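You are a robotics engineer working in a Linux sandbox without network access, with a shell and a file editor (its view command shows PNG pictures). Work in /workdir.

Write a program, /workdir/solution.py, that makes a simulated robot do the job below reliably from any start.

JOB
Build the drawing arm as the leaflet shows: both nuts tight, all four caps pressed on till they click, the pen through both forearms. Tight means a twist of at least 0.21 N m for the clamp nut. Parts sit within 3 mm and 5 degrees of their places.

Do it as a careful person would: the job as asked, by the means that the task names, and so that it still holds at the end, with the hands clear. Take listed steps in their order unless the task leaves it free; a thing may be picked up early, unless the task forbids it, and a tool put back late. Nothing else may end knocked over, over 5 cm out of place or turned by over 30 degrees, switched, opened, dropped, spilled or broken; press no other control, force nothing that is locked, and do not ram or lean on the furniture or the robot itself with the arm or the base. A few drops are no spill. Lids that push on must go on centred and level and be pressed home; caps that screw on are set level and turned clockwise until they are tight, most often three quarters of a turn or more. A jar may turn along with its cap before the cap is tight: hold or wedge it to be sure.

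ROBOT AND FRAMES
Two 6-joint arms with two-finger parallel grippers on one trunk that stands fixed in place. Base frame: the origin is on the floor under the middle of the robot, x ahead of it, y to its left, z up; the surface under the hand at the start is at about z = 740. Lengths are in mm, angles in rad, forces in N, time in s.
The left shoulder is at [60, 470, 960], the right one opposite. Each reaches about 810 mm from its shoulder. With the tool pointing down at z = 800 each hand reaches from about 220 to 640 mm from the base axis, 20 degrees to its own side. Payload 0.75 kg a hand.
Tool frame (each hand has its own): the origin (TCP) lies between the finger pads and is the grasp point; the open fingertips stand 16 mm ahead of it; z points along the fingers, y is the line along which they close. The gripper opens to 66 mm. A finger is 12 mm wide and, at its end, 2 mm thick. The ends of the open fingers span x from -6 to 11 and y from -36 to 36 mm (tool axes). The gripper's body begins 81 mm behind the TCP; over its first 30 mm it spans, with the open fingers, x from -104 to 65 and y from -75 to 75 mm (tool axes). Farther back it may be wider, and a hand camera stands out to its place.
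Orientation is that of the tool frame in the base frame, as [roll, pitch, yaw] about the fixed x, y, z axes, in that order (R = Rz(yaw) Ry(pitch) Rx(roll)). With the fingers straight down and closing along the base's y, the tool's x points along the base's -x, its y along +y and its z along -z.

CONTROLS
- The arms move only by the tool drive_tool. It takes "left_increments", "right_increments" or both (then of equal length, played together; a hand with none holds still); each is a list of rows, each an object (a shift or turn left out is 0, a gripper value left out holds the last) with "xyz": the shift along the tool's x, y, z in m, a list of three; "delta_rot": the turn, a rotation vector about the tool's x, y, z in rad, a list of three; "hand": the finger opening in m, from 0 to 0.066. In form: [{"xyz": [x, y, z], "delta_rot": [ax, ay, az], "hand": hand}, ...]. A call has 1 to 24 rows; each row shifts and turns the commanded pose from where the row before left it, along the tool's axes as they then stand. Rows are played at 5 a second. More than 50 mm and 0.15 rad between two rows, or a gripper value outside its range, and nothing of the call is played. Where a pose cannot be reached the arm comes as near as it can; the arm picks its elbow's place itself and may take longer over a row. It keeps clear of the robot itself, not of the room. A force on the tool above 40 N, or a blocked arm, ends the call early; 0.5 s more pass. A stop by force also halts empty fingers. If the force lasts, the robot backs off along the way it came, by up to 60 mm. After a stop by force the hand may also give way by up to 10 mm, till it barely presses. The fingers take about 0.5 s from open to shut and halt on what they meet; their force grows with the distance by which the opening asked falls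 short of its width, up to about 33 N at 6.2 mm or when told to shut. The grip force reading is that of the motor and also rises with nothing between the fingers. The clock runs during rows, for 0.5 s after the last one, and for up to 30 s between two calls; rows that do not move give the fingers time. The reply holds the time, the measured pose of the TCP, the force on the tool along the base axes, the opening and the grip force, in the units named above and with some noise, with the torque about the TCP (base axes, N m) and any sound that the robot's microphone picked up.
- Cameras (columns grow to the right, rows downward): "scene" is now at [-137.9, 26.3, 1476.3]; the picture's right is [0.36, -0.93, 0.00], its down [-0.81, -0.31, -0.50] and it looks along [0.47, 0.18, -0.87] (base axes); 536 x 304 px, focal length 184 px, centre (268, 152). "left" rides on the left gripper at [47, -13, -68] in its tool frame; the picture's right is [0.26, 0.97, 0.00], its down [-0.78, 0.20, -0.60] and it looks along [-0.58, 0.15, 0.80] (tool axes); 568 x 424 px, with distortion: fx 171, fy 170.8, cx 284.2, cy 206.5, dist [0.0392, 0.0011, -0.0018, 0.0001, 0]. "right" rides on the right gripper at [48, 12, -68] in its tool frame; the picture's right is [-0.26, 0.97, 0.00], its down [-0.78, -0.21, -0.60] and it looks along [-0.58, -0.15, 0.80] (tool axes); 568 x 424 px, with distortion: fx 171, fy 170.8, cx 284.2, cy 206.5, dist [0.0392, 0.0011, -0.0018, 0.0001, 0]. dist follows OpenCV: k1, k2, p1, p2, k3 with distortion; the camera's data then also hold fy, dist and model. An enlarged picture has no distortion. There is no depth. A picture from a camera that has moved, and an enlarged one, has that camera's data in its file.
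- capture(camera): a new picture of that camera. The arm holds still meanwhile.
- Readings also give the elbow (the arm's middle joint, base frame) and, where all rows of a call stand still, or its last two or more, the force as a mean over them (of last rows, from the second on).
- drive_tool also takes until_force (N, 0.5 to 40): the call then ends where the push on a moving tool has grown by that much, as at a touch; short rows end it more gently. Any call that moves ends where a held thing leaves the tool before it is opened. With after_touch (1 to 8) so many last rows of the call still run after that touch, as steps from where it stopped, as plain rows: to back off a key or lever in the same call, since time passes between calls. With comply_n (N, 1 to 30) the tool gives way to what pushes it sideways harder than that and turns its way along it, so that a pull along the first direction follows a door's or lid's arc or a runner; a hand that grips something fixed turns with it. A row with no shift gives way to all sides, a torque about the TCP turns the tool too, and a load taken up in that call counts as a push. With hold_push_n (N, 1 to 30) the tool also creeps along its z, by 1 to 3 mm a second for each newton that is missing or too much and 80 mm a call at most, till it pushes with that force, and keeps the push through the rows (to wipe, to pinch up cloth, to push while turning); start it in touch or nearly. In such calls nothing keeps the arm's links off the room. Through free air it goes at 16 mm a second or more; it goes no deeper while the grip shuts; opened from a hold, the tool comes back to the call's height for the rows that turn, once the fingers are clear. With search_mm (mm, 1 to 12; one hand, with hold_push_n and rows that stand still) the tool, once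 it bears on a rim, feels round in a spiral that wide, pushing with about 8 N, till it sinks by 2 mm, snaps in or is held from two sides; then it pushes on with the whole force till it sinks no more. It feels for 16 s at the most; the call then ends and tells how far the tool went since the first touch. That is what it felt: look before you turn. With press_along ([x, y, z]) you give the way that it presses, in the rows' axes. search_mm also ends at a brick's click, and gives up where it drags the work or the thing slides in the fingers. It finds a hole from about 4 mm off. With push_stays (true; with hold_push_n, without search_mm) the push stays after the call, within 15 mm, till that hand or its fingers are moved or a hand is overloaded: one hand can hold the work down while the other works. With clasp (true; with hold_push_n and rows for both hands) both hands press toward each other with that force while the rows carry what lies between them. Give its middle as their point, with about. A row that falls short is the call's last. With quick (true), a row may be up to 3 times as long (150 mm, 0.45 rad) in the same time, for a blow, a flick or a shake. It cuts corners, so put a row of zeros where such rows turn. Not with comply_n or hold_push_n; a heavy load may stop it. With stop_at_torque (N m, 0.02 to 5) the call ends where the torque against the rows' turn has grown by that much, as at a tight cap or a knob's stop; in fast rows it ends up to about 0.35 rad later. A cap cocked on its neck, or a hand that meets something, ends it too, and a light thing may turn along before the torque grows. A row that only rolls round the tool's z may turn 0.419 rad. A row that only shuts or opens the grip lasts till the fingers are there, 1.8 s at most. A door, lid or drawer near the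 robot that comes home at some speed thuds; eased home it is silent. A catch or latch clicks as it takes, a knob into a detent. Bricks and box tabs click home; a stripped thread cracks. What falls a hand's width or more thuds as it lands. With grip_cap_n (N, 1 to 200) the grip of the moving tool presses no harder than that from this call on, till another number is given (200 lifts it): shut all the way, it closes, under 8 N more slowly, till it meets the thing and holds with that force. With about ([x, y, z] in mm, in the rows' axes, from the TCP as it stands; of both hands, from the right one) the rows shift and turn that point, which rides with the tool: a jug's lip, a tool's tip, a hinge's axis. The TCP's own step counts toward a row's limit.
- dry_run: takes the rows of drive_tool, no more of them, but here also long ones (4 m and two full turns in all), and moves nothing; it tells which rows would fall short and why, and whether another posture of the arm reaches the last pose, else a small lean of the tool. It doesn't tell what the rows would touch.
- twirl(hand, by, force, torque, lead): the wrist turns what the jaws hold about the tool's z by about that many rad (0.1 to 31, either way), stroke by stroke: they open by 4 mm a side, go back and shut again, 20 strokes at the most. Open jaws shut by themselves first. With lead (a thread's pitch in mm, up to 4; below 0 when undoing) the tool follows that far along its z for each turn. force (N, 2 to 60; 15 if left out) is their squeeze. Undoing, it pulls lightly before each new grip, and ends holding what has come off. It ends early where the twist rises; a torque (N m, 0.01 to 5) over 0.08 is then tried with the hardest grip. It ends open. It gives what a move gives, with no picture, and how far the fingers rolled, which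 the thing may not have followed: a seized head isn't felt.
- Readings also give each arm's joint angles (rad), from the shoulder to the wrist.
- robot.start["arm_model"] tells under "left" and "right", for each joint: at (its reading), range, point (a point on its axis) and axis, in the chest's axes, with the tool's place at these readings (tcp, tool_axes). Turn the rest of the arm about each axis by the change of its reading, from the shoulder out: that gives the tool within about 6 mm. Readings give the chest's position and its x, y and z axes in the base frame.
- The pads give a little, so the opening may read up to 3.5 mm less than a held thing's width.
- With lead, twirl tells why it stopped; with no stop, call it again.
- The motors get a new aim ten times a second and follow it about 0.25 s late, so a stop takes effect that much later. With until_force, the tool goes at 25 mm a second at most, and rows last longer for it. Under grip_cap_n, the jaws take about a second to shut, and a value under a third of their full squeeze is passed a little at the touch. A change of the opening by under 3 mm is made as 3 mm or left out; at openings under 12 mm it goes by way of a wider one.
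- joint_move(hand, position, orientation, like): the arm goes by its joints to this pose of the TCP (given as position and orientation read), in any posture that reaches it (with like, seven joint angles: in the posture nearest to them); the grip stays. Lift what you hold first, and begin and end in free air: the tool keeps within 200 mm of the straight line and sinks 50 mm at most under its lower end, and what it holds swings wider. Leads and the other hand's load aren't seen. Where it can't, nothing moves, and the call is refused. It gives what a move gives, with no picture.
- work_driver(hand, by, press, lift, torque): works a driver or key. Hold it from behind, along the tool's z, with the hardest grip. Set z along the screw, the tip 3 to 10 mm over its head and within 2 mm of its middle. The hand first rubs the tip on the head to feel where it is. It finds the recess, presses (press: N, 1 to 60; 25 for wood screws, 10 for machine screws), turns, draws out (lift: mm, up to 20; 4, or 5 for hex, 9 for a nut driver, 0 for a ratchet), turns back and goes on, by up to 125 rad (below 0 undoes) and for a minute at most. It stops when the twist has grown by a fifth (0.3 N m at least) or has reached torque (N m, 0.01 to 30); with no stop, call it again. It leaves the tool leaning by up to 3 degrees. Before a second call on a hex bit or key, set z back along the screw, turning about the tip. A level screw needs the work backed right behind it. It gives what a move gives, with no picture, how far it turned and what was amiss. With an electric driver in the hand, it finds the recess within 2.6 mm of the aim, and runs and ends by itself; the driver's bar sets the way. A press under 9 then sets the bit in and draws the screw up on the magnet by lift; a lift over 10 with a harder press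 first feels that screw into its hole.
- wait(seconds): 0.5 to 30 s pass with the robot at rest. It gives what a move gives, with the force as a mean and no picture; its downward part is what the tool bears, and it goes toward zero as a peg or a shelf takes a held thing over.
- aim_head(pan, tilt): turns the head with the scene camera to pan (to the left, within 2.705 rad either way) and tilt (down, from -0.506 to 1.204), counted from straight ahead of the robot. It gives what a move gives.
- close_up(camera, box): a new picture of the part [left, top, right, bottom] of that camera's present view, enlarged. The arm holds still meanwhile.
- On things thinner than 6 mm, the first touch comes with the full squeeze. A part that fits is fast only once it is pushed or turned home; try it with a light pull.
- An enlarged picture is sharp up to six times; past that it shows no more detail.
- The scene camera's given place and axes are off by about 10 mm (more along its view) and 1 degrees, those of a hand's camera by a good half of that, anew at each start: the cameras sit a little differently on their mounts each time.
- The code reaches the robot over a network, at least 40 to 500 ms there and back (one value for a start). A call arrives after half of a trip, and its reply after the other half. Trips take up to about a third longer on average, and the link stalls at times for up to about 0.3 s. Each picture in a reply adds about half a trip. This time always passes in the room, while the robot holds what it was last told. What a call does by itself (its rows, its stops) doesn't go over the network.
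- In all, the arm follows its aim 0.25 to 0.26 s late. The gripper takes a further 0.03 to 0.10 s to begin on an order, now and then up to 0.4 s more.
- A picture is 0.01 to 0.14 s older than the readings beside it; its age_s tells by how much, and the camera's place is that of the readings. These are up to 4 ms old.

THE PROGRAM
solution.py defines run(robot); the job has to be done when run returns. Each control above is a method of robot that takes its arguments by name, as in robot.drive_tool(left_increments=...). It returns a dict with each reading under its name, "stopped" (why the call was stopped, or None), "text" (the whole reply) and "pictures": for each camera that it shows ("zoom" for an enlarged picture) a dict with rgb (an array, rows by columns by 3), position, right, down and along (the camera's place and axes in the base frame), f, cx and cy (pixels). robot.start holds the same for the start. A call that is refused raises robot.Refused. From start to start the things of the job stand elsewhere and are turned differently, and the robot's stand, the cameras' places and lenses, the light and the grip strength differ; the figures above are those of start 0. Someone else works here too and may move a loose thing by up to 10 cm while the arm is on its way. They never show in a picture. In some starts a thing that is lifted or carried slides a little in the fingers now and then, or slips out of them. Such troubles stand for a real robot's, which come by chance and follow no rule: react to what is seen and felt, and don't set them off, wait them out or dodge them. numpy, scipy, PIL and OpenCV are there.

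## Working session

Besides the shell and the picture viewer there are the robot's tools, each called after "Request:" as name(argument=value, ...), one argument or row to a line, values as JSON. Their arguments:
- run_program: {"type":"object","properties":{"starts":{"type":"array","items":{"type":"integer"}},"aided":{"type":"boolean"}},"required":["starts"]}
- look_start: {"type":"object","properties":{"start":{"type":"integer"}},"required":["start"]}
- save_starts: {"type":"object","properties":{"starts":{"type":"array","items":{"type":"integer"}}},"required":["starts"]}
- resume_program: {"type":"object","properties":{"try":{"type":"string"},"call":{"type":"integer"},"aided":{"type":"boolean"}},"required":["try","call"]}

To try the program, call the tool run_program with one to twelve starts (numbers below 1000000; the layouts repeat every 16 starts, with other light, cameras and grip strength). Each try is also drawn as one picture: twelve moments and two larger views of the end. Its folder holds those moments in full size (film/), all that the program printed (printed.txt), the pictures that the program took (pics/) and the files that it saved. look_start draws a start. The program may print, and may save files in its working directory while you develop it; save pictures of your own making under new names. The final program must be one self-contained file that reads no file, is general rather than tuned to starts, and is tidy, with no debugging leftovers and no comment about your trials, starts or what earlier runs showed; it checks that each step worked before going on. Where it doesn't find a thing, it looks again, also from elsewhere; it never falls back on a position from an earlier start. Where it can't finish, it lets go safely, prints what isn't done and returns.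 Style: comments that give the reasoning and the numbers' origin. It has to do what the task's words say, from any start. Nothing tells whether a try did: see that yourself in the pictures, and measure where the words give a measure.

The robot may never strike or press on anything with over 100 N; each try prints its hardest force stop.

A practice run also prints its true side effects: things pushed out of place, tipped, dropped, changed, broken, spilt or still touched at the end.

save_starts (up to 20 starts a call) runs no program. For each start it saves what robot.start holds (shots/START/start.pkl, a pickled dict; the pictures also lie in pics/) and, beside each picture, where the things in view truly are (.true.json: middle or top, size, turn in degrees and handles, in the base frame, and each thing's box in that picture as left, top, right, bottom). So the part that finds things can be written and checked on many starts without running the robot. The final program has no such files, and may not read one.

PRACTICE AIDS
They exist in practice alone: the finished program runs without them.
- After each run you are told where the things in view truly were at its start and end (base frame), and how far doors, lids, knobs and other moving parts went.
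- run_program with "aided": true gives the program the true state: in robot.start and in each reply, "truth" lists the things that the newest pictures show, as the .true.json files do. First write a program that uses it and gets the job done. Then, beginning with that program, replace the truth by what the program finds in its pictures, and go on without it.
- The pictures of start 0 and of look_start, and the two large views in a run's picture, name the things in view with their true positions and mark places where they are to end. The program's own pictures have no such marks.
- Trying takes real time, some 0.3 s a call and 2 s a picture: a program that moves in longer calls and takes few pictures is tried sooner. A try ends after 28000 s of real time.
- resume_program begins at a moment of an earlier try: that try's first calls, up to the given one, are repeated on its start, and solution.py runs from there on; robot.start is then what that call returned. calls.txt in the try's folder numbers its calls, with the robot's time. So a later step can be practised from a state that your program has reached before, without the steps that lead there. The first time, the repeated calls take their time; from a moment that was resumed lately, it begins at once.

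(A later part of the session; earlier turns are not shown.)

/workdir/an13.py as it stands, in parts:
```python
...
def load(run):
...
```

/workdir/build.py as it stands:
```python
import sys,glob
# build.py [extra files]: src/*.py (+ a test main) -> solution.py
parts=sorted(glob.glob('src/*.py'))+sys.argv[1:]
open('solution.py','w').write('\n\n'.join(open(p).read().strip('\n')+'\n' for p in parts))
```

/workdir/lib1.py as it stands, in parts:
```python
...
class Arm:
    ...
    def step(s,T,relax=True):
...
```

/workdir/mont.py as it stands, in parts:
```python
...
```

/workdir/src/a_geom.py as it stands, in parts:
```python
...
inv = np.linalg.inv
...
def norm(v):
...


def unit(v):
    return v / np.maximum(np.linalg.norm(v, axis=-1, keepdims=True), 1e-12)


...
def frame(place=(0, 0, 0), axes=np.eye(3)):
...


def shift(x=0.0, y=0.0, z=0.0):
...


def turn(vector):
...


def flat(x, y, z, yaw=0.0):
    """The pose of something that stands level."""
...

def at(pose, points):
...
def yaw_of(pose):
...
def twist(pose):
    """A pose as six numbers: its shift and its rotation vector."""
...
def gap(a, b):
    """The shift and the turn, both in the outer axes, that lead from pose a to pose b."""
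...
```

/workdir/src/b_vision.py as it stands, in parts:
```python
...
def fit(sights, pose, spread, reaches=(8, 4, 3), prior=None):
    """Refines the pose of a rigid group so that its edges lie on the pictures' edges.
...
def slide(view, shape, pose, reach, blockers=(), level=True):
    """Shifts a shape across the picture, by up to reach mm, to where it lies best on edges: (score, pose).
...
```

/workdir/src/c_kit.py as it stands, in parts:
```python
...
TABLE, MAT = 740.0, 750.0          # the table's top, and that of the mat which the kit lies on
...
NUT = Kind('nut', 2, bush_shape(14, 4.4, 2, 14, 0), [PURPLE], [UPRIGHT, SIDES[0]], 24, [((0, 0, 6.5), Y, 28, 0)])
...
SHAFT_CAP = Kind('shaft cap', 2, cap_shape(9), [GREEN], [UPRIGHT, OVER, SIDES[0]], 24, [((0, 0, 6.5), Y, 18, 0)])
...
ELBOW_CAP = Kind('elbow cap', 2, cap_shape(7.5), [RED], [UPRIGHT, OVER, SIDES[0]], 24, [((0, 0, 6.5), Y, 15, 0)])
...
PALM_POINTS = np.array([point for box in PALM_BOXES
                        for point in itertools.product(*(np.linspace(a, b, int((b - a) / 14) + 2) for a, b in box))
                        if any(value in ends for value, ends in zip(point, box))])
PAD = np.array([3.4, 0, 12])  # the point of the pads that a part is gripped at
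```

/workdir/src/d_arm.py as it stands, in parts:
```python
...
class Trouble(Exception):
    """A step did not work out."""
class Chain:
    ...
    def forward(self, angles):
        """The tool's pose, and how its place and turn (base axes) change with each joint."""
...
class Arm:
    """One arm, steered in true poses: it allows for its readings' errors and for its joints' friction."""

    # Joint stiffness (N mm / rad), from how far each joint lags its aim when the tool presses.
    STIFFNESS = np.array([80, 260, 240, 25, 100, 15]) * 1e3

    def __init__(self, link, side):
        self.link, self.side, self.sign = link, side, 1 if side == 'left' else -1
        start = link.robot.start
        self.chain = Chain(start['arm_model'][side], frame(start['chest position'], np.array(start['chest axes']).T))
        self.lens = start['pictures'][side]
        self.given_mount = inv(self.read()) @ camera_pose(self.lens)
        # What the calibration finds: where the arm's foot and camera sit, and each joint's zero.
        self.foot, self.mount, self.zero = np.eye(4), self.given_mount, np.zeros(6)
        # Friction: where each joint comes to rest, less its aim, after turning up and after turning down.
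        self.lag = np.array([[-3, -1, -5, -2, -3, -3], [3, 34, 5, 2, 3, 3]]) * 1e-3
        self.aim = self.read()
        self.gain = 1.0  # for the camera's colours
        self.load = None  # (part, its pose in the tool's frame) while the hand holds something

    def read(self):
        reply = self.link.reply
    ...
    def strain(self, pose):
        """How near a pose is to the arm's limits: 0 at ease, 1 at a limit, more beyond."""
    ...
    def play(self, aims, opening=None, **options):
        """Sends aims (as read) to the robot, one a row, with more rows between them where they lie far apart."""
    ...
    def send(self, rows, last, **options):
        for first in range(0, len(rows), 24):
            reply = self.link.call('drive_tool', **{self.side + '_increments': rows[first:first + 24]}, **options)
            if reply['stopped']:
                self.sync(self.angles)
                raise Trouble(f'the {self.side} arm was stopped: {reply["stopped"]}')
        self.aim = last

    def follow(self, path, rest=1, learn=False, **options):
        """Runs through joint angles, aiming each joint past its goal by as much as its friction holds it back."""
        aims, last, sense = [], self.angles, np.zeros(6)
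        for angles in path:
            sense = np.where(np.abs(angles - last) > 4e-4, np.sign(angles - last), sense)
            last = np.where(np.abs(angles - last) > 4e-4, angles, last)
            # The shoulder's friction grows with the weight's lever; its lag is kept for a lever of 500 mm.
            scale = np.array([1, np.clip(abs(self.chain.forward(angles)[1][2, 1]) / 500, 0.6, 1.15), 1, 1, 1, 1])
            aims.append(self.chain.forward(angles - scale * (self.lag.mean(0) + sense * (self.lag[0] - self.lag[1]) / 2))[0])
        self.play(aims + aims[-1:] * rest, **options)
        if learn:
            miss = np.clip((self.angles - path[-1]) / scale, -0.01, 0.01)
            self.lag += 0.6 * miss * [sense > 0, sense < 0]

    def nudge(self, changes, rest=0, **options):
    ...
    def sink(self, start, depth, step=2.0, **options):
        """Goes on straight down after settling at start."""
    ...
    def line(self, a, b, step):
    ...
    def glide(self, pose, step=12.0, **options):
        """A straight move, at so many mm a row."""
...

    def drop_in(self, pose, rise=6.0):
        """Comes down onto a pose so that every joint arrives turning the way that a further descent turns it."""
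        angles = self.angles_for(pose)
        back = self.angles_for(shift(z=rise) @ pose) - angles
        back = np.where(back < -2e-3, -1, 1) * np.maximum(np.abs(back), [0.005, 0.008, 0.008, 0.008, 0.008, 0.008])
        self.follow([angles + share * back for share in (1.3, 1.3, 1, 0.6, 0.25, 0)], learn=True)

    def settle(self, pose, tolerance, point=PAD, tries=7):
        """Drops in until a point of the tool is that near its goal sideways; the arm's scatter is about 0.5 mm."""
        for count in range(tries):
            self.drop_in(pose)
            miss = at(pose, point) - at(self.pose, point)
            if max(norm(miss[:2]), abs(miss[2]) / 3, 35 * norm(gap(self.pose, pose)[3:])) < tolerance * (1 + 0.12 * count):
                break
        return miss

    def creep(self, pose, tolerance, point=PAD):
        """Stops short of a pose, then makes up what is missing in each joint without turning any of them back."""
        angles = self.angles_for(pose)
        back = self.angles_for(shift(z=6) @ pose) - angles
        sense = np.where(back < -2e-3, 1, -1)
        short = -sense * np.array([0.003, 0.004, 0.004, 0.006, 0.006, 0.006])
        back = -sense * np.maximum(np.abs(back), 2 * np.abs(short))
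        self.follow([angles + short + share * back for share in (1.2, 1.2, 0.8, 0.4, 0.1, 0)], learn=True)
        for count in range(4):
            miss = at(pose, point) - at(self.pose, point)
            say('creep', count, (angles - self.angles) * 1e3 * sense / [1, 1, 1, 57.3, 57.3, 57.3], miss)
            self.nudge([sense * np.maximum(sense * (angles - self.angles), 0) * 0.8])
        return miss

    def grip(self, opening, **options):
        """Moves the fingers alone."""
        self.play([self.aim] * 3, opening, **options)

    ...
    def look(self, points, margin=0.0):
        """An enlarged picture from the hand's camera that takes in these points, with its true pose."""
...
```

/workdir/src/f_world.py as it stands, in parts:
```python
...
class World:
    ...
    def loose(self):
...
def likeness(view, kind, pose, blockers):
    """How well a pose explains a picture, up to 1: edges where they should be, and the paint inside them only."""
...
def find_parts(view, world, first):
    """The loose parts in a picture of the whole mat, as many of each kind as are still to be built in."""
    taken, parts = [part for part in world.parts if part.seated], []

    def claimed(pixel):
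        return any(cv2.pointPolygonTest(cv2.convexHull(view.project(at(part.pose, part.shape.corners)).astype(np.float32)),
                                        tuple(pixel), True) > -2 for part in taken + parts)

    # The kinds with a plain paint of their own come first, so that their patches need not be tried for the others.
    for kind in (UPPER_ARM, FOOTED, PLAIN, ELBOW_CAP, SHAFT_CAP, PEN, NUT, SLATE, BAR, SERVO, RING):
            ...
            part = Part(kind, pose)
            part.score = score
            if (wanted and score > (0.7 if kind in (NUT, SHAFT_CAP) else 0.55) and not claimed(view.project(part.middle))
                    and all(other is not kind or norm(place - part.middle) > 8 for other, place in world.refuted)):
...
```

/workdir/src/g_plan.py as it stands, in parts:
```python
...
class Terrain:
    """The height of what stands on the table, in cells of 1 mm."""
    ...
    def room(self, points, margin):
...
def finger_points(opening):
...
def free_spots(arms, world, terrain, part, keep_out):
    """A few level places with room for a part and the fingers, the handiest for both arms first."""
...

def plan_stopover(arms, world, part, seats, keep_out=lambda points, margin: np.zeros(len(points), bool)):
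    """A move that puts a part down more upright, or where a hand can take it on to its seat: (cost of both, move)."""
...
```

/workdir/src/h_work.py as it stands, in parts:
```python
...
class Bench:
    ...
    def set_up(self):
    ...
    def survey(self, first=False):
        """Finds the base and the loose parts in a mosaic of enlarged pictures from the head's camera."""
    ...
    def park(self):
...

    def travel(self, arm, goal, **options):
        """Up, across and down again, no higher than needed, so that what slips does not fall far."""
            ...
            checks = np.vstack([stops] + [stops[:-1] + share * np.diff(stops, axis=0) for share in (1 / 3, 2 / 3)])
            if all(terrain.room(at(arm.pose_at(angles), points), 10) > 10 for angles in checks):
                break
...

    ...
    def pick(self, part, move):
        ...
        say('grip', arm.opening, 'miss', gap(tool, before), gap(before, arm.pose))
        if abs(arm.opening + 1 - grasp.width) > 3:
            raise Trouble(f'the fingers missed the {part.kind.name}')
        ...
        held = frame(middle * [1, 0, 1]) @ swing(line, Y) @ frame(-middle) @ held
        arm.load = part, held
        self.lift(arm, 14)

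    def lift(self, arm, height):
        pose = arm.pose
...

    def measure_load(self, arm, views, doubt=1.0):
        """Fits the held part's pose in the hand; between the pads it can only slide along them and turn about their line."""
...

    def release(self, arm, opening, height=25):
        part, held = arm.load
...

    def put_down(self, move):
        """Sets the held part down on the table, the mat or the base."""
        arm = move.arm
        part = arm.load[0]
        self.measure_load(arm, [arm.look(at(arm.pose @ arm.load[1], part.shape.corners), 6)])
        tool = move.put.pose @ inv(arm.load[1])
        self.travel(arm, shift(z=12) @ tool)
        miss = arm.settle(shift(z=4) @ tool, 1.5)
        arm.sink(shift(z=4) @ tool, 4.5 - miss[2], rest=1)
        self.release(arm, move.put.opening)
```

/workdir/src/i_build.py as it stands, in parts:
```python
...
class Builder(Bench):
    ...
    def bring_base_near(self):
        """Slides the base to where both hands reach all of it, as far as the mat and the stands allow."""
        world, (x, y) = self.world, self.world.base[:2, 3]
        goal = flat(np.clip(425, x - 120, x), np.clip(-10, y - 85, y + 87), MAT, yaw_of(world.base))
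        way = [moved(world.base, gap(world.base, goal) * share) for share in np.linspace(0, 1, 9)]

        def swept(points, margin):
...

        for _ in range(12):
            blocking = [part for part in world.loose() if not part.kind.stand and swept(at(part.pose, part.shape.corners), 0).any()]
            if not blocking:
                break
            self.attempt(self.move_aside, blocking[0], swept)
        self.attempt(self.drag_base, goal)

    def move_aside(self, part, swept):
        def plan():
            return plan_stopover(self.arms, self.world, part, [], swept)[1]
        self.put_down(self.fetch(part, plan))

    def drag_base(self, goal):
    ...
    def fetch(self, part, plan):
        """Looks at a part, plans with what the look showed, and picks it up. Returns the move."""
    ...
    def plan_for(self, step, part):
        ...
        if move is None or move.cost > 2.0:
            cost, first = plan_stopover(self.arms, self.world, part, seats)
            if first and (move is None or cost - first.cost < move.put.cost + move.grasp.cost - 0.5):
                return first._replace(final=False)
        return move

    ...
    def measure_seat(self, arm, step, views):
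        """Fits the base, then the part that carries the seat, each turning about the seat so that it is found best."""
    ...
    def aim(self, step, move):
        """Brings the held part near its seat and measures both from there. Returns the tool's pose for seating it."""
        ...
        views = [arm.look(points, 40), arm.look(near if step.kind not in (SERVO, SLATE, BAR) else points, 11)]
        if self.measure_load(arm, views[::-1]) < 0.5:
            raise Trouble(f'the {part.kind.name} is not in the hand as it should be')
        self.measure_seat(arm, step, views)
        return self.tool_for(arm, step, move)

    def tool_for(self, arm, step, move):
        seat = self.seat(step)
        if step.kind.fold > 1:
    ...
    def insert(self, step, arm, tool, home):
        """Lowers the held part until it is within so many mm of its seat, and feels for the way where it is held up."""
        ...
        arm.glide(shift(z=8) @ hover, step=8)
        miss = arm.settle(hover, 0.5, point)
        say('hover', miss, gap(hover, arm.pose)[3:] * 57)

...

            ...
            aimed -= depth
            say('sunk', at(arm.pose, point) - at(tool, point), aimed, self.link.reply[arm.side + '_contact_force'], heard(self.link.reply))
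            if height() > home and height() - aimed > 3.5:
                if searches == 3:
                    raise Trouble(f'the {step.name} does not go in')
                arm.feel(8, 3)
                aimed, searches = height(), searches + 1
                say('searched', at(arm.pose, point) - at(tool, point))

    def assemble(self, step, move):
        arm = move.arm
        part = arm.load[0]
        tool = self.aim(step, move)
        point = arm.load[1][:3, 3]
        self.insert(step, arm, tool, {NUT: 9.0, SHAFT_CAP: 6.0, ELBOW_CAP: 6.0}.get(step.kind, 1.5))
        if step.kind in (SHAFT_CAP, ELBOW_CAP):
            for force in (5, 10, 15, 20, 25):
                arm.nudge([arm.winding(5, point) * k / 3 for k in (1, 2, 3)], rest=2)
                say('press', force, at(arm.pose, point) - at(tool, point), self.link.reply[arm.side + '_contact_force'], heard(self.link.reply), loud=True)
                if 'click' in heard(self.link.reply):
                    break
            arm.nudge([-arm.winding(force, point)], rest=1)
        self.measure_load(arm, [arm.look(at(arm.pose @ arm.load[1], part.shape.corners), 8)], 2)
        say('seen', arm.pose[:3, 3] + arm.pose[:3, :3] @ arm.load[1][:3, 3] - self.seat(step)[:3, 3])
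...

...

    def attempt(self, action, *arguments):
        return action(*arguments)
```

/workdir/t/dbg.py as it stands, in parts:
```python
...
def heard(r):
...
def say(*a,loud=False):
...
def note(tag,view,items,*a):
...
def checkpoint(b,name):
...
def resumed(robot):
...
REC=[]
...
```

```bash
cd /workdir && python3 - <<'E'
p='src/d_arm.py'; s=open(p).read()
a=s.index("    def creep(self"); b=s.index("    def grip(self")
s=s[:a]+s[b:]
s=s.replace('''        self.lag = np.array([[-3, -1, -5, -2, -3, -3], [3, 34, 5, 2, 3, 3]]) * 1e-3
''','''        self.lag = self.USUAL_LAG.copy()
''').replace('''    STIFFNESS = np.array([80, 260, 240, 25, 100, 15]) * 1e3
''','''    STIFFNESS = np.array([80, 260, 240, 25, 100, 15]) * 1e3
    USUAL_LAG = np.array([[-3, -3, 0, -2, -3, -3], [3, 36, 12, 2, 3, 3]]) * 1e-3
''').replace('''        self.load = None  # (part, its pose in the tool's frame) while the hand holds something
''','''        self.load = None  # (part, its pose in the tool's frame) while the hand holds something
        self.gripped = None  # the opening on that part
''').replace('''                raise Trouble(f'the {self.side} arm was stopped: {reply["stopped"]}')
        self.aim = last
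''','''                raise Trouble(f'the {self.side} arm was stopped: {reply["stopped"]}')
        self.aim = last
        if self.gripped and abs(self.opening - self.gripped) > 1.5:
            raise Trouble(f'the {self.load[0].kind.name} has slipped')
''').replace("def follow(self, path, rest=1, learn=False, **options):","def follow(self, path, rest=1, learn=0.0, **options):").replace('''            miss = np.clip((self.angles - path[-1]) / scale, -0.01, 0.01)
            self.lag += 0.6 * miss * [sense > 0, sense < 0]
''','''            # Near full reach a hair's breadth at the tool is a large turn of the elbow; that teaches nothing.
            lever = self.chain.forward(path[-1])[1] * np.repeat([1, 400], 3)[:, None]
            miss = np.linalg.solve(lever.T @ lever + 40 ** 2 * np.eye(6), lever.T @ lever @ (self.angles - path[-1]))
            self.lag += learn * np.clip(miss / scale, -0.012, 0.012) * [sense > 0, sense < 0]
            self.lag = np.clip(self.lag, self.USUAL_LAG - 0.025, self.USUAL_LAG + 0.025)
''').replace("def drop_in(self, pose, rise=6.0):","def drop_in(self, pose, learn):").replace("shift(z=rise) @ pose) - angles","shift(z=6) @ pose) - angles").replace("learn=True)","learn=learn)")
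a=s.index("    def settle(self"); b=s.index("    def grip(self")
s=s[:a]+'''    def settle(self, pose, tolerance, point=PAD):
        """Drops in until a point of the tool is that near its goal sideways; the arm's scatter is about 0.5 mm."""
        for count, learn in enumerate((0.7, 0.6, 0.5, 0.4, 0.4, 0.4, 0.4, 0.4)):
            self.drop_in(pose, learn)
            miss = at(pose, point) - at(self.pose, point)
            if max(norm(miss[:2]), abs(miss[2]) / 3, 40 * norm(gap(self.pose, pose)[3:])) < tolerance * (1 + 0.12 * count):
                break
            if count >= 2 and miss[2] < -5:
                raise Trouble(f'something is under the {self.side} hand')
        say('settled', count + 1, miss)
        return miss

'''+s[b:]
s=s.replace("        self.play([self.aim] * 3, opening, **options)","        self.gripped = None\n        self.play([self.aim] * 3, opening, **options)")
open(p,'w').write(s)

p='src/h_work.py'; s=open(p).read()
s=s.replace("def travel(self, arm, goal, **options):","def travel(self, arm, goal, clear=10, **options):").replace("points), 10) > 10 for angles","points), 10) > clear for angles")
s=s.replace('''        arm.load = part, held
        self.lift(arm, 14)
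''','''        arm.load = part, held
        self.lift(arm, 14)
        arm.gripped = grasp.width - 1.2
''').replace("abs(arm.opening + 1 - grasp.width) > 3","abs(arm.opening + 1.2 - grasp.width) > 2.5")
a=s.index("    def measure_load(self"); b=s.index("    def release(self")
s=s[:a]+'''    def measure_load(self, arm, views):
        """Fits the held part's pose in the hand; between the pads it can only slide along them and turn about their line."""
        part, held = arm.load
        view, pad = views[0], views[0].tool @ frame(PAD)
        offset = frame(-PAD) @ held
        sights = [(view, part.shape, offset, ()) for view in views]

        def fitted(start, spread, prior):
            pose = fit(sights, start, spread, (12, 8, 4, 3), prior)[0]
            return likeness(view, part.kind, pose @ offset, ()), pose

        def slid(turned, down, reach):
            start = shift(z=-down) @ pad @ turn(Y * turned) @ offset
            return slide(view, part.shape, start, reach, level=False)[1] @ inv(offset)

        # Its tilt is known better from how it lay than from a picture, unless the picture plainly says otherwise.
        found = [fitted(start, (1.5, 1, 1.5, 0.004, 0.005, 0.012), pad) for start in (pad, slid(0, 0, 4))]
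        starts = [slid(turned, down, 10) for turned in (0, -0.12, 0.12, -0.3, 0.3, -0.6, 0.6) for down in (0, 6)]
        found += [(score - 0.05, pose) for score, pose in
                  (fitted(start, (8, 1, 8, 0.004, 0.2, 0.012), pad) for start in starts[:2 if max(found, key=first)[0] > 0.85 else None])]
        score, pose = max(found, key=first)
        note('load', view, [(part.shape, pose @ offset)], part.kind.name, score, twist(inv(pad) @ pose), max(found[:2], key=first)[0])
        if score < 0.5:
            raise Trouble(f'the {part.kind.name} is not in the hand as it should be')
        arm.load = part, inv(view.tool) @ pose @ offset

'''+s[b:]
a=s.index("    def put_down(self")
s=s[:a]+'''    def put_down(self, move):
        """Sets the held part down on the table, the mat or the base."""
        arm = move.arm
        part = arm.load[0]
        self.travel(arm, shift(z=18) @ move.put.pose @ inv(arm.load[1]), rest=2)
        self.measure_load(arm, [arm.look(at(arm.pose @ arm.load[1], part.shape.corners), 12)])
        tool = move.put.pose @ inv(arm.load[1])
        if not self.fits(arm, tool, move.grasp.width):
            raise Trouble(f'the {part.kind.name} has turned in the hand')
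        arm.glide(shift(z=12) @ tool)
        miss = arm.settle(shift(z=4) @ tool, 2.0)
        arm.sink(shift(z=4) @ tool, 4.5 - miss[2], rest=1)
        self.release(arm, move.put.opening)

    def fits(self, arm, tool, width):
        """Whether the loaded hand can go to a pose that differs from the planned one."""
        terrain = Terrain(self.world, arm.load[0])
        return (arm.strain(tool) < 1.15 and terrain.room(at(tool, PALM_POINTS), 5) > 2
                and terrain.room(at(tool, finger_points(round(width))), 1) > -0.5)

    def let_go(self, arm):
        """Frees a hand, whatever it holds and however: it feels its way down onto a free spot before it opens."""
        part, arm.gripped = arm.load and arm.load[0], None
        if part and arm.opening > 2.5:
            self.lift(arm, 30)
            terrain = Terrain(self.world, part)
            spots = free_spots(self.arms, self.world, terrain, part, nowhere)
            hang = 2 * part.kind.radius
            tools = [frame(spot + 3 * Z) @ turn(Z * yaw) @ frame(axes=arm.pose[:3, :3]) @ shift(z=-16)
                     for spot in spots for yaw in np.arange(12) * np.pi / 6]
            tool = min(tools, key=lambda tool: arm.strain(shift(z=hang) @ tool) + arm.strain(tool)
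                       + (terrain.room(at(tool, PALM_POINTS), 7) < 4) * 9)
            self.travel(arm, shift(z=hang) @ tool, clear=hang)
            start, aimed = arm.pose, 0.0
            while aimed < start[2, 3] - tool[2, 3] - 1 and arm.pose[2, 3] < start[2, 3] - aimed + 4:
                depth = min(8.0, start[2, 3] - tool[2, 3] - aimed)
                arm.sink(shift(z=-aimed) @ start, depth, rest=1)
                aimed += depth
            say('let go at', arm.pose[2, 3] - tool[2, 3])
        arm.load = None
        arm.grip(min(arm.opening + 12, 66), grip_cap_n=200)
        self.lift(arm, 40)
'''
open(p,'w').write(s)

p='src/a_geom.py'; s=open(p).read()
s=s.replace("def unit(v):","def first(pair):\n    return pair[0]\n\n\ndef unit(v):")
open(p,'w').write(s)
p='src/g_plan.py'; s=open(p).read()
s=s.replace("def plan_stopover(arms, world, part, seats, keep_out=lambda points, margin: np.zeros(len(points), bool)):","def nowhere(points, margin):\n    return np.zeros(len(points), bool)\n\n\ndef plan_stopover(arms, world, part, seats, keep_out=nowhere):")
open(p,'w').write(s)

p='src/i_build.py'; s=open(p).read()
s=s.replace("goal = flat(np.clip(425, x - 120, x), np.clip(-10, y - 85, y + 87), MAT, yaw_of(world.base))","goal = flat(np.clip(402, x - 120, x), np.clip(0, y - 85, y + 87), MAT, yaw_of(world.base))")
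s=s.replace('''            cost, first = plan_stopover(self.arms, self.world, part, seats)
            if first and (move is None or cost - first.cost < move.put.cost + move.grasp.cost - 0.5):
                return first._replace(final=False)
''','''            cost, stopover = plan_stopover(self.arms, self.world, part, seats)
            if stopover and (move is None or cost - stopover.cost < move.put.cost + move.grasp.cost - 0.5):
                return stopover._replace(final=False)
''')
s=s.replace('''        if self.measure_load(arm, views[::-1]) < 0.5:
            raise Trouble(f'the {part.kind.name} is not in the hand as it should be')
        self.measure_seat(arm, step, views)
        return self.tool_for(arm, step, move)
''','''        self.measure_load(arm, views[::-1])
        self.measure_seat(arm, step, views)
        tool = self.tool_for(arm, step, move)
        if not self.fits(arm, tool, move.grasp.width):
            raise Trouble(f'the {part.kind.name} has turned in the hand')
        return tool
''')
s=s.replace("miss = arm.settle(hover, 0.5, point)","miss = arm.settle(hover, 0.6, point)")
s=s.replace('''                if searches == 3:
                    raise Trouble(f'the {step.name} does not go in')
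''','''                if searches == 2:
                    return False
''').replace('''                say('searched', at(arm.pose, point) - at(tool, point))
''','''                say('searched', at(arm.pose, point) - at(tool, point))
        return True
''')
s=s.replace('''        tool = self.aim(step, move)
        point = arm.load[1][:3, 3]
        self.insert(step, arm, tool, {NUT: 9.0, SHAFT_CAP: 6.0, ELBOW_CAP: 6.0}.get(step.kind, 1.5))
''','''        for _ in range(3):
            tool = self.aim(step, move)
            if self.insert(step, arm, tool, {NUT: 9.0, SHAFT_CAP: 6.0, ELBOW_CAP: 6.0}.get(step.kind, 1.5)):
                break
        else:
            raise Trouble(f'the {step.name} does not go in')
        point = arm.load[1][:3, 3]
''').replace("part.shape.corners), 8)], 2)","part.shape.corners), 8)])")
s=s.replace("heard(self.link.reply), loud=True)\n                if 'click'","heard(self.link.reply))\n                say(self.link.reply['text'].split('tilt')[-1])\n                if 'click'")
a=s.index("    def attempt(self")
s=s[:a]+'''    def attempt(self, action, *arguments):
        """Tries something several times, with free hands and a fresh look at the table after each failure."""
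        for tries in range(4, 0, -1):
            try:
                return action(*arguments)
            except Trouble as trouble:
                say('TROUBLE', trouble, loud=True)
                if self.busy:
                    self.let_go(self.busy)
                if tries == 1:
                    raise
                self.survey()
'''
s=s.replace('''        for _ in range(12):
            blocking = [part for part in world.loose() if not part.kind.stand and swept(at(part.pose, part.shape.corners), 0).any()]
            if not blocking:
                break
            self.attempt(self.move_aside, blocking[0], swept)
        self.attempt(self.drag_base, goal)

    def move_aside(self, part, swept):
        def plan():
            return plan_stopover(self.arms, self.world, part, [], swept)[1]
        self.put_down(self.fetch(part, plan))
''','''        def move_one_aside():
            for part in world.loose():
                if not part.kind.stand and swept(at(part.pose, part.shape.corners), 0).any():
                    self.put_down(self.fetch(part, lambda: plan_stopover(self.arms, world, part, [], swept)[1]))
                    return True
            return False

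        for _ in range(12):
            if not self.attempt(move_one_aside):
                break
        self.attempt(self.drag_base, goal)
''')
open(p,'w').write(s)
p='src/f_world.py'; s=open(p).read()
s=s.replace("            part.score = score\n","")
open(p,'w').write(s)
E
grep -n "first" src/*.py | grep -v "def first\|key=first" | cut -c1-140
cat > t/main1.py <<'E'
def run(robot):
    global EXTRA_LEAN
    b=resumed(robot)
    try:
        if not b:
            b=Builder(robot); b.start0=dict(robot.start); b.set_up(); checkpoint(b,'set up')
        if not any(s.done for s in b.steps) and norm(b.world.base[:2,3]-b.world.mat[:2,3])<5:
            b.bring_base_near(); checkpoint(b,'dragged')
        steps=list(b.steps); steps[4],steps[5]=steps[5],steps[4]
        for s in steps:
            if not s.done and s.kind not in SKIP:
                EXTRA_LEAN=10 if s.name=='left nut' else 0
                say('STEP',s.name); b.attempt(b.fit_part,s); checkpoint(b,s.name)
                if s.name==STOP: break
        b.park()
    except Exception: print([s.name for s in b.steps if s.done][-1:]); traceback.print_exc(limit=-2,file=sys.stdout)
    pickle.dump(REC,open('rec.pkl','wb'))
STOP='pen'; SKIP=()
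E
python3 build.py t/dbg.py t/main1.py
```

```text
src/c_kit.py:80:MAT_SHAPE = Shape(6).box((-182, 167), (-391, 425.5), (-10, 0))  # in the frame of the base as it first stands
src/d_arm.py:153:        for first in range(0, len(rows), 24):
src/d_arm.py:154:            reply = self.link.call('drive_tool', **{self.side + '_increments': rows[first:first + 24]}, **options)
src/d_arm.py:187:        first = self.angles_for(start)
src/d_arm.py:188:        self.nudge([angles - first for angles in self.line(start, shift(z=-depth) @ start, step)], **options)
src/d_arm.py:240:    def arc(self, first, last):
src/d_arm.py:242:        count = int((np.abs(last - first) / [0.07, 0.07, 0.09, 0.14, 0.14, 0.14]).max()) + 1
src/d_arm.py:243:        return [first + (last - first) * (k + 1) / count for k in range(count)]
src/f_world.py:112:def guesses(view, world, kind, pixel, point, first):
src/f_world.py:113:    """Every way that a part may lie with that point behind a pixel. At first the long parts are on their stands."""
src/f_world.py:115:    for rest in kind.rests[:1] if first and kind.stand else kind.rests:
src/f_world.py:121:            levels = {on_stand} if first else levels | {on_stand}
src/f_world.py:128:    if norm(slope) > 1 and not (first and kind.stand):
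src/f_world.py:153:def find_parts(view, world, first):
src/f_world.py:161:    # The kinds with a plain paint of their own come first, so that their patches need not be tried for the others.
src/f_world.py:164:        found = [recognise(view, world, kind, guesses(view, world, kind, pixel, point, first), world.loose())
src/g_plan.py:132:    """A few level places with room for a part and the fingers, the handiest for both arms first."""
src/g_plan.py:154:    # One grip turns a part by a quarter turn at most, so one that is upside down goes onto its side first.
src/h_work.py:38:        self.survey(first=True)
src/h_work.py:58:    def survey(self, first=False):
src/h_work.py:67:        if first:
src/h_work.py:74:        if not first:
src/h_work.py:78:        world.parts = [part for part in world.parts if part.seated] + find_parts(view, world, first)
src/h_work.py:79:        if first:
src/i_build.py:6:    """One part's place: its pose on the part that carries it (None: the base), and how high over it they first meet."""
```

```bash
cd /workdir && sed -i 's/key=first/key=score_of/g' src/*.py && sed -i 's/^def first(pair):/def score_of(found):/; s/^    return pair\[0\]/    return found[0]/' src/a_geom.py && python3 build.py t/dbg.py t/main1.py && python3 -m pyflakes solution.py 2>/dev/null | head
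```

```text
(no output)
```

Request:
run_program(
  starts=[2,7,11],
)

```text
start 2: the program ran to its end; ended at 524 s after 217 calls; force stops 0; side effects: none; picture: runs/020_start2/film.png
truly, at the start (base frame, mm): drawing slate middle [365.0, 250.0, 761.0], turned -90.0 degrees; servo motor middle [313.0, 34.0, 780.0], turned 159.0 degrees; upper arm middle [485.0, 347.0, 768.0], turned -90.0 degrees; spacer ring middle [308.0, -133.0, 755.0], turned 150.0 degrees; footed forearm middle [565.0, 331.0, 775.0], turned -90.0 degrees; servo motor middle [439.0, -199.0, 780.0], turned 87.0 degrees; upper arm middle [430.0, 347.0, 768.0], turned -90.0 degrees; spacer ring middle [521.0, -467.0, 745.0], turned 100.0 degrees; plain forearm middle [495.0, -254.0, 763.0], turned -90.0 degrees; clamp bar middle [575.0, -240.0, 762.0], turned -90.0 degrees; felt pen middle [574.0, -370.0, 802.0], turned -90.0 degrees; shaft cap middle [361.0, 168.0, 756.0], turned 156.0 degrees; elbow cap middle [355.0, -300.0, 756.0], turned -90.0 degrees; clamp nut middle [671.0, 304.0, 747.0], turned -83.0 degrees; shaft cap middle [480.0, 183.0, 756.0], turned -20.0 degrees; elbow cap middle [314.0, -451.0, 746.0], turned -10.0 degrees
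truly, at the end (base frame, mm): drawing slate middle [365.0, 250.0, 761.0], turned -90.0 degrees; servo motor middle [464.0, 44.0, 790.0], turned -87.0 degrees; upper arm middle [485.0, 347.0, 768.0], turned -90.0 degrees; spacer ring middle [308.0, -133.0, 755.0], turned 150.0 degrees; footed forearm middle [565.0, 331.0, 775.0], turned -90.0 degrees; servo motor middle [439.0, -199.0, 780.0], turned 87.0 degrees; upper arm middle [430.0, 347.0, 768.0], turned -90.0 degrees; spacer ring middle [521.0, -467.0, 745.0], turned 100.0 degrees; plain forearm middle [495.0, -254.0, 763.0], turned -90.0 degrees; clamp bar middle [575.0, -240.0, 762.0], turned -90.0 degrees; felt pen middle [574.0, -370.0, 802.0], turned -90.0 degrees; shaft cap middle [361.0, 168.0, 756.0], turned 156.0 degrees; elbow cap middle [355.0, -300.0, 756.0], turned -90.0 degrees; clamp nut middle [671.0, 304.0, 747.0], turned -83.0 degrees; shaft cap middle [480.0, 183.0, 756.0], turned -20.0 degrees; elbow cap middle [314.0, -451.0, 746.0], turned -10.0 degrees
134 TROUBLE the servo has turned in the hand
187 TROUBLE the servo is not where it was
199 TROUBLE no servo is to be seen
208 TROUBLE no servo is to be seen
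217 TROUBLE no servo is to be seen
['left servo']
Traceback (most recent call last):
  File "solution.py", line 1692, in fit_part
    part = self.choose(step)
  File "solution.py", line 1687, in choose
    raise Trouble(f'no {step.kind.name} is to be seen')
<run_path>.Trouble: no servo is to be seen

start 7: the program ran to its end; ended at 609 s after 207 calls; force stops 0; side effects: none; picture: runs/020_start7/film.png
truly, at the start (base frame, mm): drawing slate middle [415.0, 250.0, 761.0], turned -90.0 degrees; servo motor middle [456.0, 150.0, 780.0], turned -118.0 degrees; upper arm middle [535.0, 347.0, 768.0], turned -90.0 degrees; spacer ring middle [514.0, -156.0, 755.0], turned -3.0 degrees; footed forearm middle [615.0, 331.0, 775.0], turned -90.0 degrees; servo motor middle [345.0, -142.0, 780.0], turned 44.0 degrees; upper arm middle [480.0, 347.0, 768.0], turned -90.0 degrees; spacer ring middle [564.0, -459.0, 745.0], turned 87.0 degrees; plain forearm middle [545.0, -254.0, 763.0], turned -90.0 degrees; clamp bar middle [625.0, -240.0, 762.0], turned -90.0 degrees; felt pen middle [624.0, -370.0, 802.0], turned -90.0 degrees; shaft cap middle [358.0, 135.0, 756.0], turned -33.0 degrees; elbow cap middle [475.0, -493.0, 746.0], turned 84.0 degrees; clamp nut middle [634.0, 134.0, 757.0], turned -134.0 degrees; shaft cap middle [377.0, -31.0, 756.0], turned -65.0 degrees; elbow cap middle [359.0, -454.0, 746.0], turned -44.0 degrees
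truly, at the end (base frame, mm): drawing slate middle [415.0, 250.0, 761.0], turned -90.0 degrees; servo motor middle [507.0, 242.0, 780.0], turned 29.0 degrees; upper arm middle [535.0, 348.0, 768.0], turned -90.0 degrees; spacer ring middle [514.0, -156.0, 755.0], turned -3.0 degrees; footed forearm middle [615.0, 332.0, 775.0], turned -90.0 degrees; servo motor middle [480.0, 16.0, 790.0], turned -97.0 degrees; upper arm middle [480.0, 348.0, 768.0], turned -90.0 degrees; spacer ring middle [564.0, -459.0, 745.0], turned 87.0 degrees; plain forearm middle [545.0, -253.0, 763.0], turned -90.0 degrees; clamp bar middle [625.0, -240.0, 762.0], turned -90.0 degrees; shaft cap middle [358.0, 135.0, 756.0], turned -33.0 degrees; elbow cap middle [475.0, -493.0, 746.0], turned 84.0 degrees; clamp nut middle [634.0, 134.0, 757.0], turned -135.0 degrees; shaft cap middle [403.0, -137.0, 756.0], turned -82.0 degrees; elbow cap middle [359.0, -454.0, 746.0], turned -44.0 degrees; clamp nut middle [545.0, -370.0, 757.0], turned -90.0 degrees
108 TROUBLE something is under the left hand
133 TROUBLE the servo is not where it was
147 TROUBLE the servo is not where it was
185 TROUBLE no servo is to be seen
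195 TROUBLE no servo is to be seen
201 TROUBLE no servo is to be seen
207 TROUBLE no servo is to be seen
['left servo']
Traceback (most recent call last):
  File "solution.py", line 1692, in fit_part
    part = self.choose(step)
  File "solution.py", line 1687, in choose
    raise Trouble(f'no {step.kind.name} is to be seen')
<run_path>.Trouble: no servo is to be seen

start 11: the program ran to its end; ended at 794 s after 329 calls; force stops 0; side effects: none; picture: runs/020_start11/film.png
truly, at the start (base frame, mm): drawing slate middle [365.0, 300.0, 761.0], turned -90.0 degrees; servo motor middle [301.0, -13.0, 780.0], turned -87.0 degrees; upper arm middle [485.0, 397.0, 768.0], turned -90.0 degrees; spacer ring middle [421.0, -159.0, 755.0], turned -76.0 degrees; footed forearm middle [565.0, 381.0, 775.0], turned -90.0 degrees; servo motor middle [457.0, -84.0, 780.0], turned -10.0 degrees; upper arm middle [430.0, 397.0, 768.0], turned -90.0 degrees; spacer ring middle [420.0, -250.0, 755.0], turned -90.0 degrees; plain forearm middle [495.0, -204.0, 763.0], turned -90.0 degrees; clamp bar middle [575.0, -190.0, 762.0], turned -90.0 degrees; felt pen middle [574.0, -320.0, 802.0], turned -90.0 degrees; shaft cap middle [305.0, 155.0, 756.0], turned -114.0 degrees; elbow cap middle [355.0, -250.0, 756.0], turned -90.0 degrees; clamp nut middle [635.0, 320.0, 757.0], turned 170.0 degrees; shaft cap middle [328.0, 62.0, 756.0], turned 132.0 degrees; elbow cap middle [326.0, -408.0, 746.0], turned -160.0 degrees
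truly, at the end (base frame, mm): drawing slate middle [329.0, -2.0, 763.0], turned 90.0 degrees; servo motor middle [457.0, 27.0, 790.0], turned -90.0 degrees; upper arm middle [485.0, 398.0, 768.0], turned -90.0 degrees; spacer ring middle [421.0, -158.0, 755.0], turned -76.0 degrees; footed forearm middle [565.0, 382.0, 775.0], turned -90.0 degrees; servo motor middle [457.0, -33.0, 790.0], turned -90.0 degrees; upper arm middle [430.0, 398.0, 768.0], turned -90.0 degrees; spacer ring middle [420.0, -249.0, 755.0], turned -90.0 degrees; plain forearm middle [495.0, -203.0, 763.0], turned -90.0 degrees; clamp bar middle [575.0, -189.0, 762.0], turned -90.0 degrees; felt pen middle [578.0, -316.0, 802.0], turned -101.0 degrees; shaft cap middle [305.0, 156.0, 756.0], turned -113.0 degrees; elbow cap middle [355.0, -249.0, 756.0], turned -90.0 degrees; clamp nut middle [635.0, 321.0, 757.0], turned 170.0 degrees; shaft cap middle [324.0, 201.0, 756.0], turned -83.0 degrees; elbow cap middle [326.0, -408.0, 746.0], turned -160.0 degrees
103 TROUBLE the servo is not where it was
160 TROUBLE no servo is to be seen
246 TROUBLE the fingers missed the clamp bar
269 TROUBLE something is under the right hand
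298 TROUBLE the fingers missed the clamp bar
327 TROUBLE the fingers missed the clamp bar
['slate']
Traceback (most recent call last):
  File "solution.py", line 1663, in fetch
    self.pick(part, move)
    ~~~~~~~~~^^^^^^^^^^^^
  File "solution.py", line 1457, in pick
    raise Trouble(f'the fingers missed the {part.kind.name}')
<run_path>.Trouble: the fingers missed the clamp bar
```

```bash
cd /workdir && cat > lg.sh <<'E'
#!/bin/bash
# lg.sh run from to
awk -v a=${2:-0} -v b=${3:-99999} '$1>=a && $1<=b' runs/$1/log.txt | grep -v "settled\|CHECKPOINT" | cut -c1-${4:-140}
E
chmod +x lg.sh; ./lg.sh 020_start2 100 190; echo; ./lg.sh 020_start7 95 150; echo; ./lg.sh 020_start11 95 110;  ./lg.sh 020_start11 236 270; python3 mont.py v/m.png runs/020_start2/n01[23]*load.jpg runs/020_start2/n018*inspect.jpg runs/020_start7/n01[0-4]*inspect.jpg runs/020_start11/n010*inspect.jpg -c 4 -s 0.8
```

```text
100 move left True 0.36 lean 20.00 [0.0 0.0 27.0] 36 36
104 load servo 0.58 [-0.2 0.8 -0.4 0.1 0.1 -0.7] 0.58
104 seat-base 0.94 [-0.0 -0.1 0.6 0.0 -0.1 -0.0]
110 hover [-0.4 0.3 0.2] [0.1 0.1 -0.2]
111 sunk [2.5 -1.0 11.8] 5.28 [-4.0 1.8 8.1] 
112 felt stopped in row 2 (left hand): it sank and bears again, or is held from two sides; the commanded pose is now the measured one 
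113 searched [-3.1 -1.1 5.1]
114 sunk [-2.8 -1.5 4.6] -2.50 [-5.0 3.6 13.2] 
115 felt None 
116 searched [-1.0 -0.5 3.5]
117 sunk [-0.8 -0.6 3.4] -2.50 [-3.8 3.5 11.9] 
120 load servo 0.73 [0.7 0.1 -2.3 0.8 17.7 -0.5] 0.36
120 seat-base 0.94 [0.6 0.7 0.0 0.0 0.0 -0.1]
124 hover [-0.6 0.0 0.5] [0.0 0.2 0.1]
125 sunk [3.6 -1.2 12.1] 4.97 [-0.4 -0.6 7.9] 
126 felt stopped in row 2 (left hand): it sank and bears again, or is held from two sides; the commanded pose is now the measured one 
127 searched [-0.6 -1.4 3.9]
128 sunk [-0.7 -1.8 3.4] -2.50 [-12.0 14.3 13.1] 
129 felt None 
130 searched [2.5 2.2 3.6]
131 sunk [2.5 2.0 3.6] -2.50 [-8.8 8.5 12.0] 
134 load servo 0.74 [-0.6 -0.0 -1.7 0.2 20.7 0.3] 0.28
134 seat-base 0.93 [2.6 3.2 -0.1 0.0 -0.0 0.1]
134 TROUBLE the servo has turned in the hand
145 let go at 20.16
160 inspect servo 0.73 [-1.0 -0.3 0.5 0.4 0.6 1.4]
166 grip 19.20 miss [0.3 0.5 0.2 0.1 0.2 0.2] [0.1 0.1 -0.2 0.1 -0.1 -0.0]
167 move left True 0.35 lean 15.00 [0.0 0.0 27.0] 36 36
171 load servo 0.53 [-0.3 0.5 -0.6 -0.1 -0.2 0.5] 0.53
171 seat-base 0.94 [0.1 -0.4 0.4 0.0 -0.1 0.1]
175 hover [0.7 0.0 -0.7] [-0.1 -0.0 -0.1]
176 sunk [0.6 -1.0 12.4] 6.24 [-3.3 2.1 9.2] 
177 felt stopped in row 2 (left hand): it sank and bears again, or is held from two sides; the commanded pose is now the measured one 
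178 searched [-4.2 5.4 0.3]
179 load servo 0.55 [-0.6 0.5 0.5 0.5 -0.5 -0.6] 0.55
179 seen [-4.9 5.0 -0.4]
182 after [-4.7 6.5 0.6] [0.5 1.3]
182 STEP right servo
186 inspect servo 0.62 [-0.5 0.3 -0.3 0.2 0.4 0.5]
187 inspect servo 0.56 [-1.4 -0.3 1.3 -1.1 0.9 -0.2]
187 TROUBLE the servo is not where it was

99 grip 39.10 miss [-0.8 0.9 -1.6 0.3 0.3 0.1] [-0.1 -0.1 -0.2 -0.1 -0.0 -0.2]
100 move left True 0.52 lean 20.00 [0.0 0.0 27.0] 56 56
103 load servo 0.57 [0.3 0.1 0.0 0.1 0.2 0.0] 0.57
103 seat-base 0.91 [0.1 0.5 0.8 -0.0 0.0 0.1]
108 TROUBLE something is under the left hand
119 let go at 17.52
132 inspect servo 0.59 [-0.8 -0.2 -0.5 0.5 0.8 1.9]
133 inspect servo 0.48 [-0.7 -0.3 -0.4 0.3 0.8 1.7]
133 TROUBLE the servo is not where it was
146 inspect servo 0.63 [-6.8 2.5 10.3 0.6 0.0 0.1]
147 inspect servo 0.51 [-6.4 -0.6 2.1 -0.0 0.2 0.8]
147 TROUBLE the servo is not where it was

102 inspect servo 0.59 [-0.8 0.7 0.4 0.3 0.6 0.1]
103 inspect servo 0.47 [-0.8 0.5 0.3 0.2 0.7 0.2]
103 TROUBLE the servo is not where it was
246 grip 0.00 miss [7.7 -1.8 13.5 0.4 -1.6 -0.2] [1.7 -0.6 -0.9 0.0 -0.6 -0.3]
246 TROUBLE the fingers missed the clamp bar
265 inspect clamp bar 0.90 [-9.9 4.5 5.6 0.4 16.7 0.4]
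269 TROUBLE something is under the right hand
```

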